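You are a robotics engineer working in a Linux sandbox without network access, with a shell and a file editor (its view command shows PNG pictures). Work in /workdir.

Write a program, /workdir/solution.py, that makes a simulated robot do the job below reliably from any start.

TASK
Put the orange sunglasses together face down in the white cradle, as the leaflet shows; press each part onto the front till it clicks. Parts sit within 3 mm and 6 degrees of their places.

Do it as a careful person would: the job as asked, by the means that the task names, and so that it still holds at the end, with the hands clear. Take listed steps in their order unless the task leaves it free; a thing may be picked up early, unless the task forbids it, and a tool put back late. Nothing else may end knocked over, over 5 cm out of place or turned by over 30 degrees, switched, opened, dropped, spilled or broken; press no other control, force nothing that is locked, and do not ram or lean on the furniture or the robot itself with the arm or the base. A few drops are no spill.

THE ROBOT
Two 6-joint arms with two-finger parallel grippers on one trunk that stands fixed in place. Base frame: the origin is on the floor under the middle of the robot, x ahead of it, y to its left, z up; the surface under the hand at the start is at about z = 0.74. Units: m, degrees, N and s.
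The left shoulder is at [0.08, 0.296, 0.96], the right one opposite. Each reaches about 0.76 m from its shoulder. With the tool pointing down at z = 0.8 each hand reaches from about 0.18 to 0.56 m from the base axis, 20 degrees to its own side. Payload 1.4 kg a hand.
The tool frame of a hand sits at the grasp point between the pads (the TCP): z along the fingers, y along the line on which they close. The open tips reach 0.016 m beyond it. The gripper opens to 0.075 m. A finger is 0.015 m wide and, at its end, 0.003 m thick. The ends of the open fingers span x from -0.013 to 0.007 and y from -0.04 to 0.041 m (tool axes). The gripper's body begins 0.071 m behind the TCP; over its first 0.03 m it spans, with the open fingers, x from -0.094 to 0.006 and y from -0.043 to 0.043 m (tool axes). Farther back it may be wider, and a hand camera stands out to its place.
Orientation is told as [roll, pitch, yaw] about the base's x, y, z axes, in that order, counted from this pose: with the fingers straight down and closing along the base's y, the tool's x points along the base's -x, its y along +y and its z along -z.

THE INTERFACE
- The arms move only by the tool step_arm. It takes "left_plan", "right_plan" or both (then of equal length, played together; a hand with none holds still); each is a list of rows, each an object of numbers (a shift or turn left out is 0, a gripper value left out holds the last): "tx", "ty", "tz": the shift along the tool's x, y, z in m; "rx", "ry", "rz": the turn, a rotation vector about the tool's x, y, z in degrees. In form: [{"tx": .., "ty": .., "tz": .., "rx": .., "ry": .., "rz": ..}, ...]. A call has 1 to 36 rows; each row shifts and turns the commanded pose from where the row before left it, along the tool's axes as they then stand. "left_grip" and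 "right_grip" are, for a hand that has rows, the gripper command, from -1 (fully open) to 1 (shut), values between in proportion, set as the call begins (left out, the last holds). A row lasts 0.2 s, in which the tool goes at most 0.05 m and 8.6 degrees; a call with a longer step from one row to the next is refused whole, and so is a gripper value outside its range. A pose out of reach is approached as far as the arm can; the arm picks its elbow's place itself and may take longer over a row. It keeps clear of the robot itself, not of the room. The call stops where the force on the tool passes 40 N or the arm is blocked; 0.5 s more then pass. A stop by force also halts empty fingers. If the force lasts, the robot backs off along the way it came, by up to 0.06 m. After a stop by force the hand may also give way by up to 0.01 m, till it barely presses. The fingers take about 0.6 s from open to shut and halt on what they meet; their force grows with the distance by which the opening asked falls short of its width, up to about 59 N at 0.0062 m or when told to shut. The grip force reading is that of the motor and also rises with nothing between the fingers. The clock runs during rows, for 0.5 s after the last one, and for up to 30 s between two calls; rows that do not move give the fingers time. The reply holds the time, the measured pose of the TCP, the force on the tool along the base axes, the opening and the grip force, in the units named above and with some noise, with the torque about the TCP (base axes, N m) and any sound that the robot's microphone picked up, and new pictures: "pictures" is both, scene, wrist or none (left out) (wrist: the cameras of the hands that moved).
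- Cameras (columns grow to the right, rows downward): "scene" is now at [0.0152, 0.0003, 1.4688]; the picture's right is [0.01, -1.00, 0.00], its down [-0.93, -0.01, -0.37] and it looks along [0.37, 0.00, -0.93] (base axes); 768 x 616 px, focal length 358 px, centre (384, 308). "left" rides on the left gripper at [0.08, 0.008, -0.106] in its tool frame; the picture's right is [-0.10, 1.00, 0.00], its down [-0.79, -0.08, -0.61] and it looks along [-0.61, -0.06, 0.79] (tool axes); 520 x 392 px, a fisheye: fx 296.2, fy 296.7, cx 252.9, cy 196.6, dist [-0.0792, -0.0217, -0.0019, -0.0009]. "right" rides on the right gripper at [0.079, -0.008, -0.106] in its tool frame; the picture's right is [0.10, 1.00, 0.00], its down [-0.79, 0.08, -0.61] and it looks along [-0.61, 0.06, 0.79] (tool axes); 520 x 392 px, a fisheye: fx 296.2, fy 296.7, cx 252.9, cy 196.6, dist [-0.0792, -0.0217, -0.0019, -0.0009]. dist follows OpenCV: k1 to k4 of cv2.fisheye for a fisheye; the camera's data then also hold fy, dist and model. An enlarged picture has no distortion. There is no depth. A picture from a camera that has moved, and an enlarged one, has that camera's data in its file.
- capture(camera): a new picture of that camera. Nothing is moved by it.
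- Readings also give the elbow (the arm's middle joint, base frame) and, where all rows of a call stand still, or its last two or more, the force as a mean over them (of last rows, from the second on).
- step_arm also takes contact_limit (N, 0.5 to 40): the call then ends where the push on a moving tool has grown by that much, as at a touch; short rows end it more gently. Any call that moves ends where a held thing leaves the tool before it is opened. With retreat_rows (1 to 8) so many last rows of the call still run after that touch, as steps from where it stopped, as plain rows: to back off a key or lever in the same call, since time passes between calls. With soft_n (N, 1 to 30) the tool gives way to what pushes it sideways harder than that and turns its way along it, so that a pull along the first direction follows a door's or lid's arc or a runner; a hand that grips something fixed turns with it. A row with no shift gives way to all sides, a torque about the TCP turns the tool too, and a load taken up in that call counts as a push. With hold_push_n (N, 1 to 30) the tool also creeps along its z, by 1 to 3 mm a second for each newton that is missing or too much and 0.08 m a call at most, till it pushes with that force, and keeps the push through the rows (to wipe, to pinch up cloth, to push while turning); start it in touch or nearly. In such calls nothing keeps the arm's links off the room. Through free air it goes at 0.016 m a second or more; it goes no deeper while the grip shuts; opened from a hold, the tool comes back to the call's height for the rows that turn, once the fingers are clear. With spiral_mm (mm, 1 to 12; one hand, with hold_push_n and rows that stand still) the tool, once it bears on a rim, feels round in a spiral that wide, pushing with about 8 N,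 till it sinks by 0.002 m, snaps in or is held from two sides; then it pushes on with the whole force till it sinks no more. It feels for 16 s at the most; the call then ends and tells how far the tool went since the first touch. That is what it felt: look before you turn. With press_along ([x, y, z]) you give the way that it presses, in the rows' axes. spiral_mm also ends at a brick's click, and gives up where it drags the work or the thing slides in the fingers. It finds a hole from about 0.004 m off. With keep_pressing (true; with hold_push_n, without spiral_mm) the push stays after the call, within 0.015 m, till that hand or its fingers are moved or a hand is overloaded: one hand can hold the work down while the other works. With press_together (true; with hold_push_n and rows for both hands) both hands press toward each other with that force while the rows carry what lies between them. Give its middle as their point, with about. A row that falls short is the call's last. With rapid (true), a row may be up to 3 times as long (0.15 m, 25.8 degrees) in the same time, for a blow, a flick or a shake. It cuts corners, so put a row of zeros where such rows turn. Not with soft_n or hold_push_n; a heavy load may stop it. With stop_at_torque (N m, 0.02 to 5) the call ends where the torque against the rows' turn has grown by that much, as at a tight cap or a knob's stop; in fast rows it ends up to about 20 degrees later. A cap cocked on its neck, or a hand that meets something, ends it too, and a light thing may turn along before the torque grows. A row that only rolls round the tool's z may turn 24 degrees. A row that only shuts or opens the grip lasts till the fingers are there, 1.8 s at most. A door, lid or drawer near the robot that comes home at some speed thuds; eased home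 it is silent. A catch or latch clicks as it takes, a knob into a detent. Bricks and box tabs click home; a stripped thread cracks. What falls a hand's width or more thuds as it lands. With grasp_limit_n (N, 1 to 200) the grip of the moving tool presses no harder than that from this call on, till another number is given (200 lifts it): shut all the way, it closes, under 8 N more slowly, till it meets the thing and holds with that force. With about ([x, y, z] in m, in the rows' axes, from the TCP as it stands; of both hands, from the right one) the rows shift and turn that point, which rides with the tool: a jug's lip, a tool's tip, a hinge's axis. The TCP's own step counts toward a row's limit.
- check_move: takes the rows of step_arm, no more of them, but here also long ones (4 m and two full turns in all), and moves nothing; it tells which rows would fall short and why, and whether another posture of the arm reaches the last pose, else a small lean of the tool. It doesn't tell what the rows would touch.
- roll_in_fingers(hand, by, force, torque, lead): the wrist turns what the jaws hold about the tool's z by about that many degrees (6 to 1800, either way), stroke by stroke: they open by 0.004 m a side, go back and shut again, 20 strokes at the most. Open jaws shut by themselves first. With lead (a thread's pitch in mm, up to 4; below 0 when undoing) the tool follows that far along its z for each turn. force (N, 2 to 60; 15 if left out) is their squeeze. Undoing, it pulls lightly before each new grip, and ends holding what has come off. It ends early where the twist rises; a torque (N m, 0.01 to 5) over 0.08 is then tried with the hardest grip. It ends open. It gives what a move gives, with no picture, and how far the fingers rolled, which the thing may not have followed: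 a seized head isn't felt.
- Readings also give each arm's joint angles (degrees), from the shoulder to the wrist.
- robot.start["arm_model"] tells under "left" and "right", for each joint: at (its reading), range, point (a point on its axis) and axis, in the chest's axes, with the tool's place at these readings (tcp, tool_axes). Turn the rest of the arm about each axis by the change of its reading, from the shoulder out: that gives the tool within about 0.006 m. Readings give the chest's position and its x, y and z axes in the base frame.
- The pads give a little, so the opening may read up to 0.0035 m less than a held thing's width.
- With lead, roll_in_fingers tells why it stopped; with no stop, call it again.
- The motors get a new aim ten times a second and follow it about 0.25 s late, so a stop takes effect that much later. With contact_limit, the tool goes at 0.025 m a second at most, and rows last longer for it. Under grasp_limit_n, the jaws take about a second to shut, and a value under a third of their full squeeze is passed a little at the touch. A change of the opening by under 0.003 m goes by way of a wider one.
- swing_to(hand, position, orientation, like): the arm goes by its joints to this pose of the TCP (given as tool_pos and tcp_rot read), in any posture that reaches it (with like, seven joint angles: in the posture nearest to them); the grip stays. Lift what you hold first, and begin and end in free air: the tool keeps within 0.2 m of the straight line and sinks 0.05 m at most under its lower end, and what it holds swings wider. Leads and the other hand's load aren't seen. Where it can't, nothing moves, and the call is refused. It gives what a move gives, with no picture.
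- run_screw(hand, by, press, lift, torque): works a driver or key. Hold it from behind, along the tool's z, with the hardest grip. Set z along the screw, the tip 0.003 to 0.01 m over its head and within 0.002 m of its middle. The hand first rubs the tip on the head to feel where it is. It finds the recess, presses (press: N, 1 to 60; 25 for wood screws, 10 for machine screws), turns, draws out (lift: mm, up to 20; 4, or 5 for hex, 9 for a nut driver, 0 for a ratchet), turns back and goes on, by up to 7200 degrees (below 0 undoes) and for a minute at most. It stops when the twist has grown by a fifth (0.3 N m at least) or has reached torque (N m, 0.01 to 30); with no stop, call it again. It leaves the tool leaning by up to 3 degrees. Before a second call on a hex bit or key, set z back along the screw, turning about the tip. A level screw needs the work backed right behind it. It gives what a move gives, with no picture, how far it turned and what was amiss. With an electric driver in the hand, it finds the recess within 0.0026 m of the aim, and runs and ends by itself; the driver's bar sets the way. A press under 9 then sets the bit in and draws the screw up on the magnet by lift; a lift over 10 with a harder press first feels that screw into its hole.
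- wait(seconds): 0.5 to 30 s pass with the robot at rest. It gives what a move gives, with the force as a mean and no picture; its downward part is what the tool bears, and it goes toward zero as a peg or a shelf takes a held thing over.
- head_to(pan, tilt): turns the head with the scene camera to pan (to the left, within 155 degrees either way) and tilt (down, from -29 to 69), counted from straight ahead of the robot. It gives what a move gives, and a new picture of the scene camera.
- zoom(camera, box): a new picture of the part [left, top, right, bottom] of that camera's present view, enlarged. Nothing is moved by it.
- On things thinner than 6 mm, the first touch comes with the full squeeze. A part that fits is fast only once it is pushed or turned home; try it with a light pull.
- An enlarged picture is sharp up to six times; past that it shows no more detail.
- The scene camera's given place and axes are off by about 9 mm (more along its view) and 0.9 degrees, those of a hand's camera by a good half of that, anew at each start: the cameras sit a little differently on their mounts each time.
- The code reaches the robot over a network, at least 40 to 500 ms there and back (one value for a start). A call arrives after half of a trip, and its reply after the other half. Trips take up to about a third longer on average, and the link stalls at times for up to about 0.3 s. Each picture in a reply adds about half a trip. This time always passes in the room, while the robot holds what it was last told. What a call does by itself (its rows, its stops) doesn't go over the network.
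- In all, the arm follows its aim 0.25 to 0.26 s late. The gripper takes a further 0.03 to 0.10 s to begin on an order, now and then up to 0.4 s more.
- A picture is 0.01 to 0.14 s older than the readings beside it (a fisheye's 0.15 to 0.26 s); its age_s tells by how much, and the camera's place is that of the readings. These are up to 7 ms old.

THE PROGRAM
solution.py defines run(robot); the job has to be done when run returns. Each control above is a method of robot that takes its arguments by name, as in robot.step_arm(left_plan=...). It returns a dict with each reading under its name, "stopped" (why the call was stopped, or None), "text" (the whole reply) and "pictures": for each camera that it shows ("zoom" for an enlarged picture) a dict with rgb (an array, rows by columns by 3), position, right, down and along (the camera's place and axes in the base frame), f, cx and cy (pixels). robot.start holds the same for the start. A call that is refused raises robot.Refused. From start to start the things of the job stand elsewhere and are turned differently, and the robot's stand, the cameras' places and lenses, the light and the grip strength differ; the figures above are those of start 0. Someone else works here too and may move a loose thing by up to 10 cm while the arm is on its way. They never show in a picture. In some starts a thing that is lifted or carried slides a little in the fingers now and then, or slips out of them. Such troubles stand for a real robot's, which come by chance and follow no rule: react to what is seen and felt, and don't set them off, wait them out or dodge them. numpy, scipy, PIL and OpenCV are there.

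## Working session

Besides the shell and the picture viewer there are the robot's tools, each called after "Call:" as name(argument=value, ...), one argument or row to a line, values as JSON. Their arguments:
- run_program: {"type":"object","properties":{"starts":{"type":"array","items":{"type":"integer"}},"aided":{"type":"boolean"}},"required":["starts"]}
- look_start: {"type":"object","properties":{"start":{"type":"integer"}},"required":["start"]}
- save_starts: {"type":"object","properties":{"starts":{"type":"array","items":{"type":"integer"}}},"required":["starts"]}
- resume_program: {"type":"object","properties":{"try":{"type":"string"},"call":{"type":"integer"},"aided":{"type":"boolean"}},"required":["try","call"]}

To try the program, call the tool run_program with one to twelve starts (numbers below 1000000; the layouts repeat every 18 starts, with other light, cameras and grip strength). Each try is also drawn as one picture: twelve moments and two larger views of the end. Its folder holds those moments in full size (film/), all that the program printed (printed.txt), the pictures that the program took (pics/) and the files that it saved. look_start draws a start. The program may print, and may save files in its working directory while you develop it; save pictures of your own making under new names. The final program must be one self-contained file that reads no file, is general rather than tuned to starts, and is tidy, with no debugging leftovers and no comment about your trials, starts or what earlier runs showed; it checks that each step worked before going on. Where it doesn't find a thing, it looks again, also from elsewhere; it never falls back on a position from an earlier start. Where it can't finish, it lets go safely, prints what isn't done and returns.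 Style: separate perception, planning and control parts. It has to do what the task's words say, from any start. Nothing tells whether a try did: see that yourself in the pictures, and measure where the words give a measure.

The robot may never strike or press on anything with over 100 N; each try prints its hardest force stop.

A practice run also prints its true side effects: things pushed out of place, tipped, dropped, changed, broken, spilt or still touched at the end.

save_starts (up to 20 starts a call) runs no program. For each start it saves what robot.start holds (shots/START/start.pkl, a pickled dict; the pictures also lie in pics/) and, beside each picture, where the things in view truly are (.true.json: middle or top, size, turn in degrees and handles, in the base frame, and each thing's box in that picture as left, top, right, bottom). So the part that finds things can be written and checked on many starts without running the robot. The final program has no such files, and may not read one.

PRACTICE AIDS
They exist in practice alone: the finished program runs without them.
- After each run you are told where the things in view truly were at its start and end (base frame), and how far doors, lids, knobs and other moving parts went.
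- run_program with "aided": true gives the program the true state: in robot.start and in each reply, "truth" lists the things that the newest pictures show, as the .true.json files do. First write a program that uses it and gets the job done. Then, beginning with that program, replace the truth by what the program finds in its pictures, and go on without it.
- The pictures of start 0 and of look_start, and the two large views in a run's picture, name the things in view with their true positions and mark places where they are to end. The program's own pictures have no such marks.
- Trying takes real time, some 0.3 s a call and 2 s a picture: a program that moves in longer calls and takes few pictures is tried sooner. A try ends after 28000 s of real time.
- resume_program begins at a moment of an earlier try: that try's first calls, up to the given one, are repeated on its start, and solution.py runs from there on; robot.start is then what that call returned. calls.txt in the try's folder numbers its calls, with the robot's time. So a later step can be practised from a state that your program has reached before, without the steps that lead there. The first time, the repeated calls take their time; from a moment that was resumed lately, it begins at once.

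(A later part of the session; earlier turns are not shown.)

```bash
cd /workdir; ls; wc -l src/*.py; cat build.sh; cat dev/hook.py
```

```text
__pycache__
build.sh
dev
pics
runs
shots
solution.py
src
start0
tile.py
   72 src/00_head.py
  122 src/10_shapes.py
   97 src/15_things.py
  230 src/20_track.py
  169 src/30_scene.py
  171 src/35_eye.py
   88 src/40_chain.py
  235 src/45_plan.py
  177 src/50_hand.py
  373 src/60_job.py
 1734 total
#!/bin/bash
# usage: build.sh [experiment.py] | build.sh final
cd /workdir
if [ "$1" = final ]; then cat src/*.py > solution.py
elif [ -n "$1" ]; then cat src/[0-8]*.py "$1" dev/hook.py > solution.py
else cat src/*.py dev/hook.py > solution.py; fi
python3 -m py_compile solution.py && wc -l solution.py

# ---------------------------------------------------------------- development only
import pickle as _pk, time as _tm, traceback as _tb
from PIL import Image as _Im
_FITS=[];_N=[0];_T0=[0]
def tw(M): return np.round(to_twist(M)*[1e3,1e3,1e3,57.3,57.3,57.3],1)
def pw(M): return f"({M[0,3]*1e3:.1f},{M[1,3]*1e3:.1f},{M[2,3]*1e3:.1f} yaw {yaw_of(M):.1f} tilt {tilt_of(M):.1f})"
class _Proxy:
    def __init__(s,r): s._r=r;s.start=r.start;s.Refused=r.Refused;s.truth=r.start.get('truth');s.log=open('trace.txt','w')
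    def __getattr__(s,n):
        f=getattr(s._r,n)
        def g(**k):
            r=f(**k);_N[0]+=1
            for c,p in (r.get('pictures') or {}).items(): p['tag']=f'p{_T0[0]}';_T0[0]+=1
            if r.get('truth'): s.truth=r['truth']
            if n not in('zoom','capture','head_to'):
                sd='left' if 'left_plan' in k else 'right'
                extra=[l for l in r['text'].split('\n') if not l.startswith(('left_','right_','time_s','chest','head','truth','left joints','right joints'))]
                print(_N[0],n,sd,{a:(len(b) if a.endswith('plan') else np.round(b,2).tolist()) for a,b in k.items()},'t',r['time_s'],r.get(sd+'_tool_pos'),r.get(sd+'_ft_force'),r.get(sd+'_opening'),r.get(sd+'_grip_force'),r['stopped'],extra,file=s.log,flush=True)
            return r
        return g
_vi=View.__init__
def _vinit(s,p,*a): _vi(s,p,*a);s.gain=a[0] if a else 1.0;s.tag=p.get('tag','000')
View.__init__=_vinit
_refine=refine;_acquire=acquire;_depth=[0]
def _record(sights,fit,prior,slack):
    ims=[]
    for v in {id(x[1]):x[1] for x in sights}.values():
        im=np.clip(v.rgb,0,255).astype(np.uint8).copy()
        for sh,vv,h in sights:
            if vv is v:
                px,_=v.project_edges(*sh.contour_points(fit.place,sh.contour(v,fit.place,h)))
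                for u in px: cv2.circle(im,tuple(np.round(u*8).astype(int)),6,(0,255,255),-1,cv2.LINE_AA,3)
        cv2.putText(im,f'{len(_FITS)} {v.tag} {fit.support:.2f} {fit.count} {np.round(getattr(fit,"swells",np.zeros(1))*1e3,2)}',(4,24),0,.8,(255,255,0),2);ims.append(im)
    w=sum(i.shape[1] for i in ims);out=np.zeros((max(i.shape[0] for i in ims),w,3),np.uint8);x=0
    for i in ims: out[:i.shape[0],x:x+i.shape[1]]=i;x+=i.shape[1]
    _Im.fromarray(out).save(f'fit_{len(_FITS):03d}.jpg',quality=88)
    _FITS.append(dict(tags=[x[1].tag for x in sights],tones=[x[0].tone for x in sights],gain=[x[1].gain for x in sights],place=fit.place,prior=prior,slack=slack,swells=getattr(fit,"swells",None),support=fit.support,count=fit.count,hidden=[None if x[2] is None else np.packbits(x[2]>0) for x in sights]))
def refine(sights,place,prior,slack,*a,**k):
    f=_refine(sights,place,prior,slack,*a,**k)
    if not _depth[0]:_record(sights,f,prior,slack)
    return f
def acquire(sights,place,span,yaws,slack,*a,**k):
    _depth[0]+=1
    try: f=_acquire(sights,place,span,yaws,slack,*a,**k)
    finally:_depth[0]-=1
    _record(sights,f,place,slack);return f
_run=run
def run(robot):
    try: _run(_Proxy(robot))
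    except Exception: print(_tb.format_exc());_b.print(_tb.format_exc()[-200:])
    finally: _pk.dump(_FITS,open('fits.pkl','wb'))
    if robot.start.get('truth'):
        for t in robot.head_to(pan=0,tilt=57)['truth']:
            if t['name'] in('frame front','sun lens','nose pad','brow bar','temple arm'): print('END',t['name'],t['centre'],t['yaw'],t['tilt'])
import builtins as _b
_LOG=[]
def print(*a,file=None,**k):
    if not _LOG:_LOG.append(open("log.txt","w"))
    _b.print(*a,file=file or _LOG[0],flush=True)
def note(*a):
    if a[0] is None: a[1].swells=a[2];return
    print(f'[{_N[0]} f{len(_FITS)-1} p{_T0[0]-1}]',*a)
```

```bash
cd /workdir; cat src/00_head.py src/10_shapes.py src/15_things.py
```

```text
"""Assembles the orange sunglasses in the white cradle, in the order of the leaflet."""

from contextlib import suppress

import cv2
import numpy as np
from scipy.spatial.transform import Rotation

MM = 0.001
UP = np.array([0.0, 0.0, 1.0])


# ======================================================================================
# Geometry: poses are 4 x 4 matrices, lengths metres, angles degrees
# ======================================================================================

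def pose(rotation=None, position=(0, 0, 0)):
    matrix = np.eye(4)
    if rotation is not None:
        matrix[:3, :3] = rotation
    matrix[:3, 3] = position
    return matrix


def shift(x=0.0, y=0.0, z=0.0):
    return pose(None, (x, y, z))


def turn(axis, degrees):
    return pose(Rotation.from_euler(axis, degrees, degrees=True).as_matrix())


def inverse(matrix):
    return pose(matrix[:3, :3].T, -matrix[:3, :3].T @ matrix[:3, 3])


def apply(matrix, points):
    return np.asarray(points) @ matrix[:3, :3].T + matrix[:3, 3]


def rotation_vector(matrix):
    return Rotation.from_matrix(matrix[:3, :3]).as_rotvec()


def angle_of(matrix):
    return np.degrees(np.linalg.norm(rotation_vector(matrix)))


def yaw_of(matrix):
    return np.degrees(np.arctan2(matrix[1, 0], matrix[0, 0]))


def tilt_of(matrix):
    return np.degrees(np.arccos(np.clip(matrix[2, 2], -1, 1)))


def to_twist(matrix):
    """The six numbers of a small motion: shift (m) and rotation vector (radians)."""
    return np.r_[matrix[:3, 3], rotation_vector(matrix)]


def from_twist(twist):
    return pose(Rotation.from_rotvec(twist[3:]).as_matrix(), twist[:3])


def unit(vectors):
    return vectors / np.maximum(np.linalg.norm(vectors, axis=-1, keepdims=True), 1e-12)


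def wrap(degrees, period=360.0):
    return (degrees + period / 2) % period - period / 2


# ======================================================================================
# Perception: shapes of the things (outlines in millimetres, counter-clockwise)
# ======================================================================================

def oval(half_x, half_y, power, x=0.0, y=0.0, count=40):
    """A superellipse."""
    angle = np.arange(count) * 2 * np.pi / count
    cos, sin = np.cos(angle), np.sin(angle)
    return np.c_[x + half_x * np.sign(cos) * np.abs(cos) ** (2 / power),
                 y + half_y * np.sign(sin) * np.abs(sin) ** (2 / power)]


def grown(outline, by):
    """A smooth outline moved outward by a distance."""
    along = unit(np.roll(outline, -1, 0) - np.roll(outline, 1, 0))
    return outline + by * along[:, ::-1] * [1, -1]


def arc(x, y, radius, start, end, count=5):
    angle = np.radians(np.linspace(start, end, count))
    return np.c_[x + radius * np.cos(angle), y + radius * np.sin(angle)]


def box(half_x, half_y, radius=0.0, x=0.0, y=0.0):
    corners = [arc(x + sx * (half_x - radius), y + sy * (half_y - radius), radius,
                   90 * i, 90 * i + 90, 5 if radius else 1)
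               for i, (sx, sy) in enumerate([(1, 1), (-1, 1), (-1, -1), (1, -1)])]
    return np.vstack(corners)


def mirrored(half):
    """A whole outline from its right half, given from the bottom to the top."""
    return np.vstack([half, half[::-1] * [-1, 1]])


class Prism:
    """An outline, with or without holes, drawn out from one height to another."""

    def __init__(self, outline, low, high, holes=(), top=None, place=np.eye(4)):
        def ring(flat, height):
            return apply(place, np.c_[flat, np.full(len(flat), height)] * MM)

        self.axis = place[:3, 2]
        self.rings = [(ring(outline, low), ring(outline if top is None else top, high))]
        self.rings += [(ring(hole[::-1], low), ring(hole[::-1], high)) for hole in holes]

    def edges(self):
        """Yields the edges' starts and ends, the normals of their two faces, and if they bound a hole."""
        for number, (low, high) in enumerate(self.rings):
            next_low, next_high = np.roll(low, -1, 0), np.roll(high, -1, 0)
            wall = unit(np.cross(next_low - low, high - low))
            lid, inner = np.tile(self.axis, (len(low), 1)), np.full(len(low), number > 0)
            yield high, next_high, wall, lid, inner
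            yield low, next_low, wall, -lid, inner
            yield low, high, wall, np.roll(wall, 1, 0), inner


class Shape:
    """A solid made of prisms, with points strewn along its edges.

    Its contour is the silhouette or, with lids_only, the rim of its top faces. Of a thing that
    is sunk into another, the outer edges count only above a height.
    """

    def __init__(self, prisms, tone, bevel=0.0, spacing=1.0, lids_only=False, above=-1.0):
        self.prisms, self.tone, self.lids_only = prisms, tone, lids_only
        self.bevel = bevel * MM
        groups = [edge for prism in prisms
                  for i, edge in enumerate(prism.edges()) if i % 3 == 0 or not lids_only]
        start, end, first, second, inner = (np.concatenate(column) for column in zip(*groups))
        length = np.linalg.norm(end - start, axis=1)
        counts = np.maximum(1, np.round(length / (spacing * MM))).astype(int)
        index = np.repeat(np.arange(len(start)), counts)
        part = np.concatenate([(np.arange(n) + 0.5) / n for n in counts])[:, None]
        self.first, self.second = first[index], second[index]
        self.tangents = unit(end - start)[index]
        inward = (self.first + self.second) / (1.001 + np.sum(self.first * self.second, 1))[:, None]
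        self.points = start[index] * (1 - part) + end[index] * part - self.bevel * inward
        self.exposed = inner[index] | (self.points[:, 2] > above * MM)
        self.middle = (self.points.min(0) + self.points.max(0)) / 2

    def draw(self, view, place, mask=None):
        """Fills the shape's silhouette into a mask; place is its pose in the camera's frame."""
        mask = np.zeros(view.size[::-1], np.uint8) if mask is None else mask
        for prism in self.prisms:
            rings = [[np.round(np.clip(view.project(apply(place, ring)), -9e3, 9e3) * 8).astype(np.int32)
                      for ring in pair] for pair in prism.rings]
            for level in (1,) if self.lids_only else (0, 1):
                cv2.fillPoly(mask, [pair[level] for pair in rings], 1, shift=3)
            if not self.lids_only:
                for low, high in rings:
                    for wall in np.stack([low, np.roll(low, -1, 0), np.roll(high, -1, 0), high], 1):
                        cv2.fillConvexPoly(mask, wall, 1, shift=3)
        return mask

    def contour_points(self, place, chosen):
        """The chosen edge points in the camera's frame, with the contour's outward normals."""
        points = apply(place, self.points[chosen])
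        outward = (self.first if self.lids_only else self.first + self.second)[chosen] @ place[:3, :3].T
        normals = unit(np.cross(self.tangents[chosen] @ place[:3, :3].T, points))
        normals *= np.sign(np.sum(normals * outward, 1))[:, None]
        return points + self.bevel * normals, normals

    def contour(self, view, place, hidden=None):
        """Indices of the edge points that lie on the contour and in sight."""
        if self.lids_only:
            chosen = np.arange(len(self.points))
        else:
            sight = self.points - inverse(place)[:3, 3]
            grazed = np.sum(self.first * sight, 1) * np.sum(self.second * sight, 1) < 0
            chosen = np.flatnonzero(grazed & self.exposed)
        points, normals = self.contour_points(place, chosen)
        pixels, across = view.project_edges(points, normals)
        inside = view.contains(pixels, 4) & (points[:, 2] > 0.02)
        chosen, pixels, across = chosen[inside], pixels[inside], across[inside]
        reach = 2.2 + 0.5 * self.bevel * view.focal / points[inside, 2:]
        clear = view.lookup(self.draw(view, place), pixels + across * reach) == 0
        if hidden is not None:
            clear &= view.lookup(hidden, pixels) == 0
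        return chosen[clear]



TABLE_Z = 0.74
SIDES = (1, -1)
LENS_X, WALL_Z, LEDGE_Z, FACE_Z, SOCKET_Z, PEG, TANG = 34.5, 2.0, 3.1, 5.1, 14.2, 5.8, 9.0
LEAFLET_WIDTH, LEAFLET_DEPTH, LEAFLET_HEIGHT = 0.42, 0.193, 0.265


def front_outline(margin=0.0):
    """The outline of the front; its origin lies between the lenses, its y points to the brow."""
    rim = oval(30.75 + margin, 25.36 + margin, 2.6, LENS_X)
    end = [[64.9 + margin, 7.1 - margin], [73.5 + margin, 7.1 - margin],
           [73.5 + margin, 23 + margin], [66 + margin, 23 + margin]]
    return mirrored(np.vstack([[[3.5 - margin, 2.1 - margin]], rim[20:], rim[:1], end,
                               arc(59, 24.15, 7 + margin, 0, 90)]))


def socket_prisms(place):
    return [Prism(box(6.05, 7.95, 0, side * 67.45, 15.05), 0, SOCKET_Z, place=place) for side in SIDES]


def front_shape(empty_rims=SIDES, above=-1.0, place=np.eye(4)):
    """The front, with holes in the rims that have no lens."""
    solids = [(front_outline(), 0, FACE_Z, [oval(26.4, 20.9, 2.8, side * LENS_X) for side in empty_rims])]
    for side in empty_rims:
        solids.append((oval(27, 21.5, 2.8, side * LENS_X), 0, LEDGE_Z, [oval(24, 18.5, 2.9, side * LENS_X)]))
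    for side in SIDES:
        solids.append((oval(1.8, 1.8, 2, side * 22, 26, 12), FACE_Z, FACE_Z + PEG))
    return Shape([Prism(*solid, place=place) for solid in solids] + socket_prisms(place), "orange", 0.7, above=above)


def lens_outline(x=0.0):
    return oval(25.85, 20.35, 2.8, x)


def glazing_shape(sides, place):
    """What stands out of the front of the lenses in it."""
    return Shape([Prism(lens_outline(side * LENS_X), FACE_Z - 0.4, LEDGE_Z + 4, place=place) for side in sides],
                 "green", 0.7)


def cradle_shape():
    """The two walls of the cradle, in the frame of the front that lies in it."""
    slot, near, far = 18.1, -39.8, 46.0
    pocket = front_outline(1.09)
    pocket = pocket[:len(pocket) // 2]
    pocket = pocket[pocket[:, 0] > slot + 1]
    wall = np.vstack([[[slot, near]], arc(80, near + 7.9, 7.9, -90, 0), arc(80, far - 7.9, 7.9, 0, 90),
                      [[slot, far], [slot, pocket[-1, 1]]], pocket[::-1], [[slot, -23.0]]])
    return Shape([Prism(wall, 0, WALL_Z), Prism(wall[::-1] * [-1, 1], 0, WALL_Z)], "white", lids_only=True)


def pad_shape():
    top = mirrored(np.vstack([[[3.2, -7.45]], arc(8.73, -18.38, 2.06, -163, 17, 7), [[6.45, -4]],
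                              arc(4.55, 5.6, 1.9, 0, 90)]))
    return Shape([Prism(top, 7, 13), Prism(box(6.45, 7.5, 1.9), 0, 7)], "cream", 0.5, 0.6)


def temple_shape(tang):
    """A temple on end; its origin lies on the shoulder above the tang, its hook points to -y."""
    outline = np.array([[5.7, 0], [3.26, 92.4], [-17.1, 129.6], [-24.1, 125.7], [-3.26, 90.7], [-5.7, 0]])
    on_edge = pose([[0, 0, 1], [1, 0, 0], [0, 1, 0]])
    return Shape([Prism(outline, -2.5, 2.5, place=on_edge)] + [Prism(box(2, 3.5), -TANG, 1)] * tang, "orange", 0.6)


def finger_shape(opening, whole=False):
    """The fingertips in the tool's frame or, if whole, all of the gripper that its camera sees."""
    levels = [(-30, 1.37, 15.29), (-11.18, 0.21, 7.71), (16, 0, 2.85)]  # height, inner and outer face
    prisms = []
    if whole:
        levels.insert(0, (-58, 1.4, 30))
        prisms.append(Prism(box(53, 70, 0, -41), -100, -54))
    for side in SIDES:
        def section(z, inner, outer):
            far, inner, outer = -4.07 - 0.94 * (16 - z), opening / 2 / MM + inner, opening / 2 / MM + outer
            return np.array([[far, inner], [7, inner], [7, outer], [far, outer]])[::side] * [1, side]

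        prisms += [Prism(section(*low), low[0], high[0], top=section(*high))
                   for low, high in zip(levels, levels[1:])]
    return Shape(prisms, "black", 0.1, 0.7)


class Kind:
    """A sort of thing: its shape, the heights above the table at which it rests, and its symmetry."""

    def __init__(self, name, shape, rests, period=360, held_shape=None):
        self.name, self.shape, self.period = name, shape, period
        self.held_shape = held_shape or shape
        self.rests = [TABLE_Z + rest * MM for rest in rests]


CRADLE = Kind("cradle", cradle_shape(), [22])
FRONT = Kind("front", front_shape(), [24, 0])
LENS = Kind("lens", Shape([Prism(lens_outline(), 0, 4)], "green", 0.7), [24, 0], 180)
PAD = Kind("nose pad", pad_shape(), [0])
BAR = Kind("brow bar", Shape([Prism(box(42.5, 4.5, 4.4), 0, 12)], "black", 0.7), [0], 180)
TEMPLE = Kind("temple", temple_shape(tang=False), [20], held_shape=temple_shape(tang=True))
```

```bash
cd /workdir; cat src/20_track.py src/30_scene.py
```

```text
# ======================================================================================
# Perception: pictures, and fitting a shape to them
# ======================================================================================

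GREY = 130.0  # pictures are balanced so that the table has this level in each colour


def creaminess(red, green, blue):
    warmth = cv2.GaussianBlur((red - blue) / (red + blue + 10), (0, 0), 1.3)
    return 8 * np.minimum(warmth, 0.1) - 2.5 * np.maximum(warmth - 0.2, 0)


TONES = {  # each is high on a thing of that colour and low around it
    "orange": lambda r, g, b: np.maximum((r - b) / (r + b + 20), 0),
    "green": lambda r, g, b: 1.5 * np.maximum((g - r) / (g + r + 20), -0.05),
    "black": lambda r, g, b: -0.5 * np.log(r + g + b + 25),
    "white": lambda r, g, b: 0.8 * np.log(g + 2 * b + 40),
    "cream": creaminess,
}
EDGE_WEIGHT = 0.3  # neighbouring edge points err together, so each counts for less than one
SWELL = 0.00015


class View:
    """A picture with its camera's data."""

    def __init__(self, picture, balance=1.0):
        self.rgb = np.float32(picture["rgb"] * np.asarray(balance))
        self.size = self.rgb.shape[1::-1]
        axes = np.array([picture["right"], picture["down"], picture["along"]]).T
        self.camera = pose(Rotation.from_matrix(axes).as_matrix(), picture["position"])
        self.focal = picture["f"]
        self.scale = np.array([picture["f"], picture.get("fy", picture["f"])])
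        self.centre = np.array([picture["cx"], picture["cy"]]) - 0.5
        self.fisheye = picture.get("dist") if picture.get("model") == "fisheye" else None
        self._tones = {}

    def tone(self, name):
        if name not in self._tones:
            smooth = cv2.GaussianBlur(self.rgb, (0, 0), 0.7)
            self._tones[name] = TONES[name](*cv2.split(smooth)).astype(np.float32)
        return self._tones[name]

    def project(self, points):
        """Pixels of points that are given in the camera's frame."""
        if self.fisheye is None:
            return self.centre + self.scale * points[..., :2] / np.maximum(points[..., 2:], 0.005)
        radius = np.linalg.norm(points[..., :2], axis=-1, keepdims=True)
        angle = np.minimum(np.arctan2(radius, points[..., 2:]), 1.3)
        bent = angle * np.polyval(np.r_[self.fisheye[::-1], 1], angle ** 2)
        return self.centre + self.scale * points[..., :2] * bent / np.maximum(radius, 1e-9)

    def project_edges(self, points, normals):
        """Pixels of contour points, and the directions across the contour there."""
        pixels = self.project(points)
        along = unit(self.project(points + 1e-4 * np.cross(normals, unit(points))) - pixels)
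        across = along[:, ::-1] * [1, -1]
        outward = self.project(points + 1e-4 * normals) - pixels
        return pixels, across * np.sign(np.sum(across * outward, 1))[:, None]

    def ray(self, pixel):
        """The direction, in the camera's frame, in which a pixel looks."""
        flat = (np.asarray(pixel, float) - self.centre) / self.scale
        if self.fisheye is None:
            return unit(np.r_[flat, 1.0])
        angles = np.linspace(0, 1.3, 131)
        bent = angles * np.polyval(np.r_[self.fisheye[::-1], 1], angles ** 2)
        angle = np.interp(np.linalg.norm(flat), bent, angles)
        return np.r_[unit(flat) * np.sin(angle), np.cos(angle)]

    def on_plane(self, pixels, height):
        """Where the rays through pixels meet a level plane, in the base frame."""
        rays = np.array([self.ray(pixel) for pixel in np.reshape(pixels, (-1, 2))]) @ self.camera[:3, :3].T
        return self.camera[:3, 3] + rays * (height - self.camera[2, 3]) / np.minimum(rays[:, 2:], -0.05)

    def box_around(self, points, margin, least):
        """A square part of the picture that holds points of the camera's frame."""
        pixels = np.clip(self.project(points), 0, self.size)
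        low, high = pixels.min(0), pixels.max(0)
        half = max((high - low).max() / 2 + margin * self.focal / np.linalg.norm(points.mean(0)), least / 2)
        half = min(half, min(self.size) / 2)
        middle = np.clip((low + high) / 2, half, np.array(self.size) - half)
        return [float(value) for value in np.r_[middle - half, middle + half]]

    def balance(self):
        """The gains that would turn the table in this picture grey."""
        grid = np.stack(np.meshgrid(np.linspace(0.3, 0.55, 25), np.linspace(-0.3, 0.3, 60), TABLE_Z), -1)
        pixels = self.project(apply(inverse(self.camera), grid.reshape(-1, 3)))
        colours = self.lookup(cv2.blur(self.rgb, (3, 3)), pixels[self.contains(pixels, 20)])
        light = colours.sum(1)
        plain = colours[np.abs(light / np.median(light) - 1) < 0.15]
        return GREY * 3 / np.median(light) / np.median(plain / plain.mean(1, keepdims=True), 0)

    def contains(self, pixels, margin=0):
        return np.all((pixels >= margin) & (pixels <= np.array(self.size) - 1 - margin), axis=-1)

    def lookup(self, image, pixels):
        column, row = np.clip(np.round(pixels), 0, np.array(self.size) - 1).astype(int).T
        return image[row, column]


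def widened(mask, pixels):
    return cv2.dilate(mask, cv2.getStructuringElement(cv2.MORPH_ELLIPSE, (2 * int(pixels) + 1,) * 2))


def profiles(image, pixels, across, reach):
    """The image along short lines that cross a contour from within."""
    steps = np.arange(-reach, reach + 1, dtype=np.float32)[None, :, None]
    total = 0
    for side in (-1.2, 0.0, 1.2):
        grid = ((pixels + side * across[:, ::-1] * [1, -1])[:, None] + steps * across[:, None]).astype(np.float32)
        total = total + cv2.remap(image, grid, None, cv2.INTER_LINEAR, borderMode=cv2.BORDER_REPLICATE)
    return total / 3


def find_edges(view, tone, pixels, across, reach):
    """How far outward of each contour point the picture's edge lies, and how strong it is."""
    line = profiles(view.tone(tone), pixels, across, reach + 2)
    drop = line[:, :-2] - line[:, 2:]
    steps = np.arange(-reach, reach + 1)
    peaks = np.where((drop[:, 1:-1] >= drop[:, :-2]) & (drop[:, 1:-1] >= drop[:, 2:]), drop[:, 1:-1], 0)
    best = np.argmax(peaks * np.exp(-0.5 * (steps / reach) ** 2), 1)
    strength = np.maximum(peaks[np.arange(len(best)), best], 0)
    offset = steps[best].astype(float)
    colours = profiles(view.rgb, pixels + across * offset[:, None], across, 3)
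    contrast = colours[:, :2].mean(1) - colours[:, -2:].mean(1)
    slope = np.maximum(np.einsum("nsc,nc->ns", colours[:, :-1] - colours[:, 1:], contrast), 0) ** 2
    offset += slope @ np.arange(-2.5, 3) / np.maximum(slope.sum(1), 1e-6)
    return offset, strength


class Fit:
    """A shape's pose in a camera's frame, with how well the pictures bear it out."""

    def __init__(self, place, support=0.0, count=0, information=np.zeros((6, 6))):
        self.place, self.support, self.count, self.information = place, support, count, information


def match_contour(shape, view, place, hidden, reach, swell):
    """Edge offsets (pixels), their weights, and their derivatives by the shape's motion and swelling."""
    chosen = shape.contour(view, place, hidden)
    if len(chosen) == 0:
        return np.zeros(0), np.zeros(0), np.zeros((0, 7))
    points, normals = shape.contour_points(place, chosen)
    points = points + swell * normals
    pixels, across = view.project_edges(points, normals)
    offset, strength = find_edges(view, shape.tone, pixels, across, reach)
    gain = np.sum((view.project(points + 1e-4 * normals) - pixels) * across, 1) / 1e-4
    local = normals @ place[:3, :3]
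    slopes = np.c_[local, np.cross(shape.points[chosen], local), np.ones(len(chosen))] * gain[:, None]
    return offset, np.clip(strength / 0.12, 0, 1) * (strength > 0.025), slopes


def refine(sights, place, prior, slack, reaches=(8, 5, 3, 3, 2)):
    """Moves a thing till its contour lies on the edges in pictures that were taken from one spot.

    Each sight is a shape, a view and a mask of what is hidden in it. The pose is drawn toward
    prior within slack: three lengths and three angles (radians) in the thing's frame. Blur and
    glare make things look a little fatter or leaner, so each sight may also swell.
    """
    pull = np.diag(np.r_[slack, [SWELL] * len(sights)] ** -2.0)
    swells = np.zeros(len(sights))
    for reach in reaches:
        matches = [match_contour(shape, view, place, hidden, reach, swell)
                   for (shape, view, hidden), swell in zip(sights, swells)]
        offset, trust, slopes = (np.concatenate(column) for column in zip(*matches))
        owners = np.repeat(np.eye(len(sights)), [len(match[0]) for match in matches], 0)
        slopes = np.c_[slopes[:, :6], slopes[:, 6:] * owners]
        drift, step = np.r_[to_twist(inverse(place) @ prior), -swells], np.zeros(len(pull))
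        for width in (reach, reach / 2, reach / 3, reach / 4):
            weight = EDGE_WEIGHT * trust / (1 + ((offset - slopes @ step) / width) ** 2) ** 2 / max(1, reach / 3)
            information = slopes.T @ (slopes * weight[:, None])
            step = np.linalg.solve(information + pull, slopes.T @ (weight * offset) + pull @ drift)
        place = place @ from_twist(step[:6])
        swells = np.clip(swells + step[6:], -3 * SWELL, 3 * SWELL)
    agreeing = (np.abs(offset - slopes @ step) < 1.3) & (trust > 0)
    fit = Fit(place, agreeing.sum() / max(len(offset), 1), int(agreeing.sum()), information[:6, :6])
    note(None, fit, swells)
    return fit


def turned_about_middle(shape, yaw):
    return shift(*shape.middle) @ turn("z", yaw) @ shift(*-shape.middle)


def search(shape, view, place, span, yaws=(0,), hidden=None, keep=1):
    """The best poses when the shape slides over the picture by up to span pixels and turns."""
    shrink = max(1.0, span / 30)
    tone = view.tone(shape.tone)
    tone = cv2.resize(cv2.GaussianBlur(tone, (0, 0), 0.6 * shrink), None, fx=1 / shrink, fy=1 / shrink,
                      interpolation=cv2.INTER_AREA)
    slope = np.dstack(np.gradient(tone)[::-1])
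    slope /= np.linalg.norm(slope, axis=2, keepdims=True) + 0.04
    cells = int(np.ceil(span / shrink))
    slope = np.pad(slope, ((cells + 1, cells + 1), (cells + 1, cells + 1), (0, 0)))
    found = []
    for yaw in yaws:
        turned = place @ turned_about_middle(shape, yaw)
        chosen = shape.contour(view, turned, hidden)
        chosen = chosen[::max(1, len(chosen) // 120)]
        if len(chosen) < 8:
            continue
        pixels, across = view.project_edges(*shape.contour_points(turned, chosen))
        corners = np.round((pixels + 0.5) / shrink + 0.5).astype(int)
        score = -sum(slope[row:row + 2 * cells + 1, column:column + 2 * cells + 1] @ normal
                     for (column, row), normal in zip(corners, across.astype(np.float32))) / len(chosen)
        moved = (np.array(np.unravel_index(np.argmax(score), score.shape))[::-1] - cells) * shrink
        middle = apply(turned, shape.middle)
        swing = np.cross(unit(middle), view.ray(view.project(middle) + moved))
        found.append((score.max(), from_twist(np.r_[0, 0, 0, swing]) @ turned))
    return [candidate for _, candidate in sorted(found, key=lambda item: -item[0])[:keep]]


def acquire(sights, place, span, yaws, slack, keep=3, level=False):
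    """The best fit within span (metres) of a pose, at any of these turns about its z.

    A level thing is sought in the pose's own plane, another at the pose's distance.
    """
    shape, view, hidden = sights[0]
    middle = apply(place, shape.middle)
    fits = []
    for candidate in search(shape, view, place, span * view.focal / np.linalg.norm(middle), yaws, hidden, keep):
        moved = apply(candidate, shape.middle)
        if level:
            moved *= (middle @ place[:3, 2]) / (moved @ place[:3, 2])
        turned = place @ turn("z", yaw_of(inverse(place) @ candidate) * (len(yaws) > 1))
        prior = shift(*moved) @ pose(turned[:3, :3]) @ shift(*-shape.middle)
        fits.append(refine(sights, prior, prior, slack, (16, 12, 8, 5, 3, 3, 2)))
    return max(fits, key=lambda fit: fit.support * fit.count, default=Fit(place))

# ======================================================================================
# Perception: finding the things with the scene camera
# ======================================================================================

WORK_AREA = np.array([[0.08, -0.62], [0.85, 0.58]])
HEAD_POSES = [(0, 57), (22, 55), (-22, 55), (0, 45), (0, 67)]  # pan and tilt
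CELL = 0.004


def colour_masks(view):
    """Masks of each tone, from strict to lenient."""
    red, green, blue = cv2.split(cv2.GaussianBlur(view.rgb, (0, 0), 0.6) / np.float32(GREY))
    light = (red + green + blue) / 3
    around = cv2.medianBlur(np.clip(light * 100, 1, 255).astype(np.uint8), 61) / 100
    warmth = (red - blue) / (red + blue + 0.1)
    greenness = (green - red) / (green + red + 0.1)
    smooth = cv2.GaussianBlur(light, (0, 0), 1.2)
    flat = np.hypot(*np.gradient(smooth)) < 0.02 * around
    plain = np.maximum(np.abs(cv2.blur(warmth, (5, 5))), np.abs(cv2.blur(greenness, (5, 5)))) < 0.06
    return {"bare": flat & plain & (np.abs(smooth - around) < 0.12 * around) & (around > 0.55),
            "orange": [warmth > level for level in (0.5, 0.35, 0.2, 0.1)],
            "green": [greenness > level for level in (0.25, 0.12)],
            "black": [(light < level * around) & (greenness < 0.12) & (warmth < 0.2) for level in (0.45, 0.65)],
            "white": [(light > level * around) & (warmth < 0.15) for level in (1.2, 1.12, 1.06)],
            "cream": [(light > level * around) & (warmth < 0.15) for level in (1.2, 1.12, 1.06)],
            "paper": [(light > 0.9) & (warmth < 0.15) & (cv2.GaussianBlur(warmth, (0, 0), 1.5) > level)
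                      for level in (0.025, 0.015, 0.035)]}


def hulls(mask, least_area):
    outlines = cv2.findContours(mask.astype(np.uint8), cv2.RETR_EXTERNAL, cv2.CHAIN_APPROX_SIMPLE)[0]
    found = [cv2.convexHull(outline) for outline in outlines]
    return sorted((hull for hull in found if cv2.contourArea(hull) >= least_area), key=cv2.contourArea)[::-1]


def extent(points):
    """The middle, the length and width, and the heading of the least rectangle round points."""
    middle, size, heading = cv2.minAreaRect(np.float32(points[:, :2] / MM))
    return np.array(middle) * MM, np.sort(size)[::-1] * MM, heading + 90 * (size[1] > size[0])


def in_work_area(point):
    return bool(np.all((point[:2] > WORK_AREA[0]) & (point[:2] < WORK_AREA[1])))


def find_leaflet(view, masks):
    """The pose of the leaflet's foot, with y pointing behind it, and its outline in the picture."""
    for mask in masks["paper"]:
        for hull in hulls(cv2.morphologyEx(mask.astype(np.uint8), cv2.MORPH_OPEN, np.ones((5, 5))), 4000):
            corners = view.on_plane(cv2.approxPolyDP(hull, 0.03 * cv2.arcLength(hull, True), True), TABLE_Z)
            near = corners[np.argsort(corners[:, 0])[:2]]
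            left, right = near[np.argsort(-near[:, 1])]
            if abs(np.linalg.norm(right - left) - LEAFLET_WIDTH) < 0.04 and in_work_area((left + right) / 2):
                heading = np.degrees(np.arctan2(*(right - left)[1::-1]))
                return shift(*(left + right) / 2) @ turn("z", heading), hull
    return None, None


def size_seen(view, kind, place, height):
    """The length and width of a thing's outline when that is cast on a level plane."""
    pixels = view.project(apply(inverse(view.camera) @ place, kind.shape.points[::4]))
    return extent(view.on_plane(cv2.convexHull(np.float32(pixels)), height))[1]


def candidates(view, masks, kind, height):
    """Level poses at which a blob has about this kind's colour and size, the likeliest first."""
    middle_z = height + kind.shape.middle[2]
    rated = []
    for mask in masks[kind.shape.tone]:
        for hull in hulls(mask, 8):
            middle, size, heading = extent(view.on_plane(hull, middle_z))
            place = shift(*middle, middle_z) @ turn("z", heading) @ shift(*-kind.shape.middle)
            if in_work_area(middle):
                misfit = [np.abs(np.log((size + 0.012) / (size_seen(view, kind, option, middle_z) + 0.01)))
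                          for option in (place, place @ turned_about_middle(kind.shape, 90))]
                rated.append((np.min(misfit @ np.array([1.5, 1.0])), place))
    return [place for misfit, place in sorted(rated, key=lambda item: item[0]) if misfit < 0.9]


def middle_of(kind, place):
    return apply(place, kind.shape.middle)


class Scene:
    """What the head's camera sees of the table."""

    def __init__(self, robot):
        self.robot = robot
        self.view = self.balance = self.masks = self.leaflet = self.leaflet_outline = None

    def look(self, pan, tilt):
        picture = self.robot.head_to(pan=pan, tilt=tilt)["pictures"]["scene"]
        self.balance = View(picture).balance()
        self.view = View(picture, self.balance)
        self.masks = colour_masks(self.view)
        leaflet, self.leaflet_outline = find_leaflet(self.view, self.masks)
        self.leaflet = self.leaflet if leaflet is None else leaflet

    def printed(self, point):
        """Whether what seems to be at a point is a picture on the leaflet."""
        if self.leaflet_outline is None:
            return False
        pixel = self.view.project(apply(inverse(self.view.camera), point))
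        _, behind, above = apply(inverse(self.leaflet), point)
        return (cv2.pointPolygonTest(self.leaflet_outline, tuple(map(float, pixel)), False) > 0
                and behind > above * LEAFLET_DEPTH / 2 / LEAFLET_HEIGHT - 0.01)

    def shows(self, kind, place):
        """Whether the picture has a kind's colour where such a thing is thought to be."""
        pixels = self.view.project(apply(inverse(self.view.camera) @ place, kind.shape.points))
        return self.view.lookup(widened(np.uint8(self.masks[kind.shape.tone][-1]), 3), pixels).mean() > 0.8

    def chart(self, height):
        """A grid of points at a height, and for each whether bare table is seen in its direction."""
        grid = np.stack(np.meshgrid(np.arange(0.1, 0.75, CELL), np.arange(-0.5, 0.5, CELL), height), -1)[:, :, 0]
        pixels = self.view.project(apply(inverse(self.view.camera), grid.reshape(-1, 3)))
        bare = self.view.lookup(self.masks["bare"], pixels) & self.view.contains(pixels, 4)
        return grid, np.uint8(bare).reshape(grid.shape[:2])

    def free_spots(self, radius, count=10):
        """Points on the table, well spread, with nothing but bare table within a radius."""
        grid, bare = self.chart(TABLE_Z)
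        room = CELL * cv2.distanceTransform(np.pad(bare, 1), cv2.DIST_L2, 5)[1:-1, 1:-1]
        spots = []
        for point in sorted(grid[room > radius], key=lambda point: np.hypot(point[0] - 0.36, 0.5 * point[1])):
            if len(spots) < count and all(np.linalg.norm(point - spot) > 0.06 for spot in spots):
                spots.append(point)
        return spots

    def clutter(self, kind, place):
        """Points on the tops of the low things that stand round a part."""
        grid, bare = self.chart(CRADLE.rests[0])
        points = grid[widened(bare, 2) == 0]
        points = points[np.linalg.norm(points - place[:3, 3], axis=1) < 0.16]
        to_camera = inverse(self.view.camera)
        itself = widened(kind.shape.draw(self.view, to_camera @ place), 9)
        return points[self.view.lookup(itself, self.view.project(apply(to_camera, points))) == 0]

    def enlarge(self, points, margin):
        box = self.view.box_around(apply(inverse(self.view.camera), points), margin, 104)
        return View(self.robot.zoom(camera="scene", box=box)["pictures"]["zoom"], self.balance)

    def confirm(self, kind, guess):
        """The pose of a thing near a guess, by an enlarged picture, or None."""
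        view = self.enlarge(apply(guess, kind.shape.points), 0.03)
        fit = acquire([(kind.shape, view, None)], inverse(view.camera) @ guess, 0.025,
                      np.arange(0, kind.period, 7.5), (0.03, 0.03, 0.02, 0.015, 0.015, 0.3))
        if fit.support < 0.6:
            return None
        seen = view.camera @ fit.place
        height = min(kind.rests, key=lambda rest: abs(rest - seen[2, 3]) + 0.008 * (rest != kind.rests[0]))
        middle = view.on_plane(view.project(middle_of(kind, fit.place)), height + kind.shape.middle[2])[0]
        return shift(*middle) @ turn("z", yaw_of(seen)) @ shift(*-kind.shape.middle)

    def find(self, kind, count=1, ignore=lambda point: False):
        """The poses of up to so many things of a kind."""
        found, tried = [], []
        for guess in candidates(self.view, self.masks, kind, kind.rests[0]):
            middle = middle_of(kind, guess)
            if len(found) == count or len(tried) >= count + 4:
                break
            if self.printed(middle) or ignore(middle) or any(np.linalg.norm(middle - at) < 0.02 for at in tried):
                continue
            tried.append(middle)
            place = self.confirm(kind, guess)
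            if place is not None and all(np.linalg.norm(place[:3, 3] - at[:3, 3]) > 0.02 for at in found):
                found.append(place)
        return found
```

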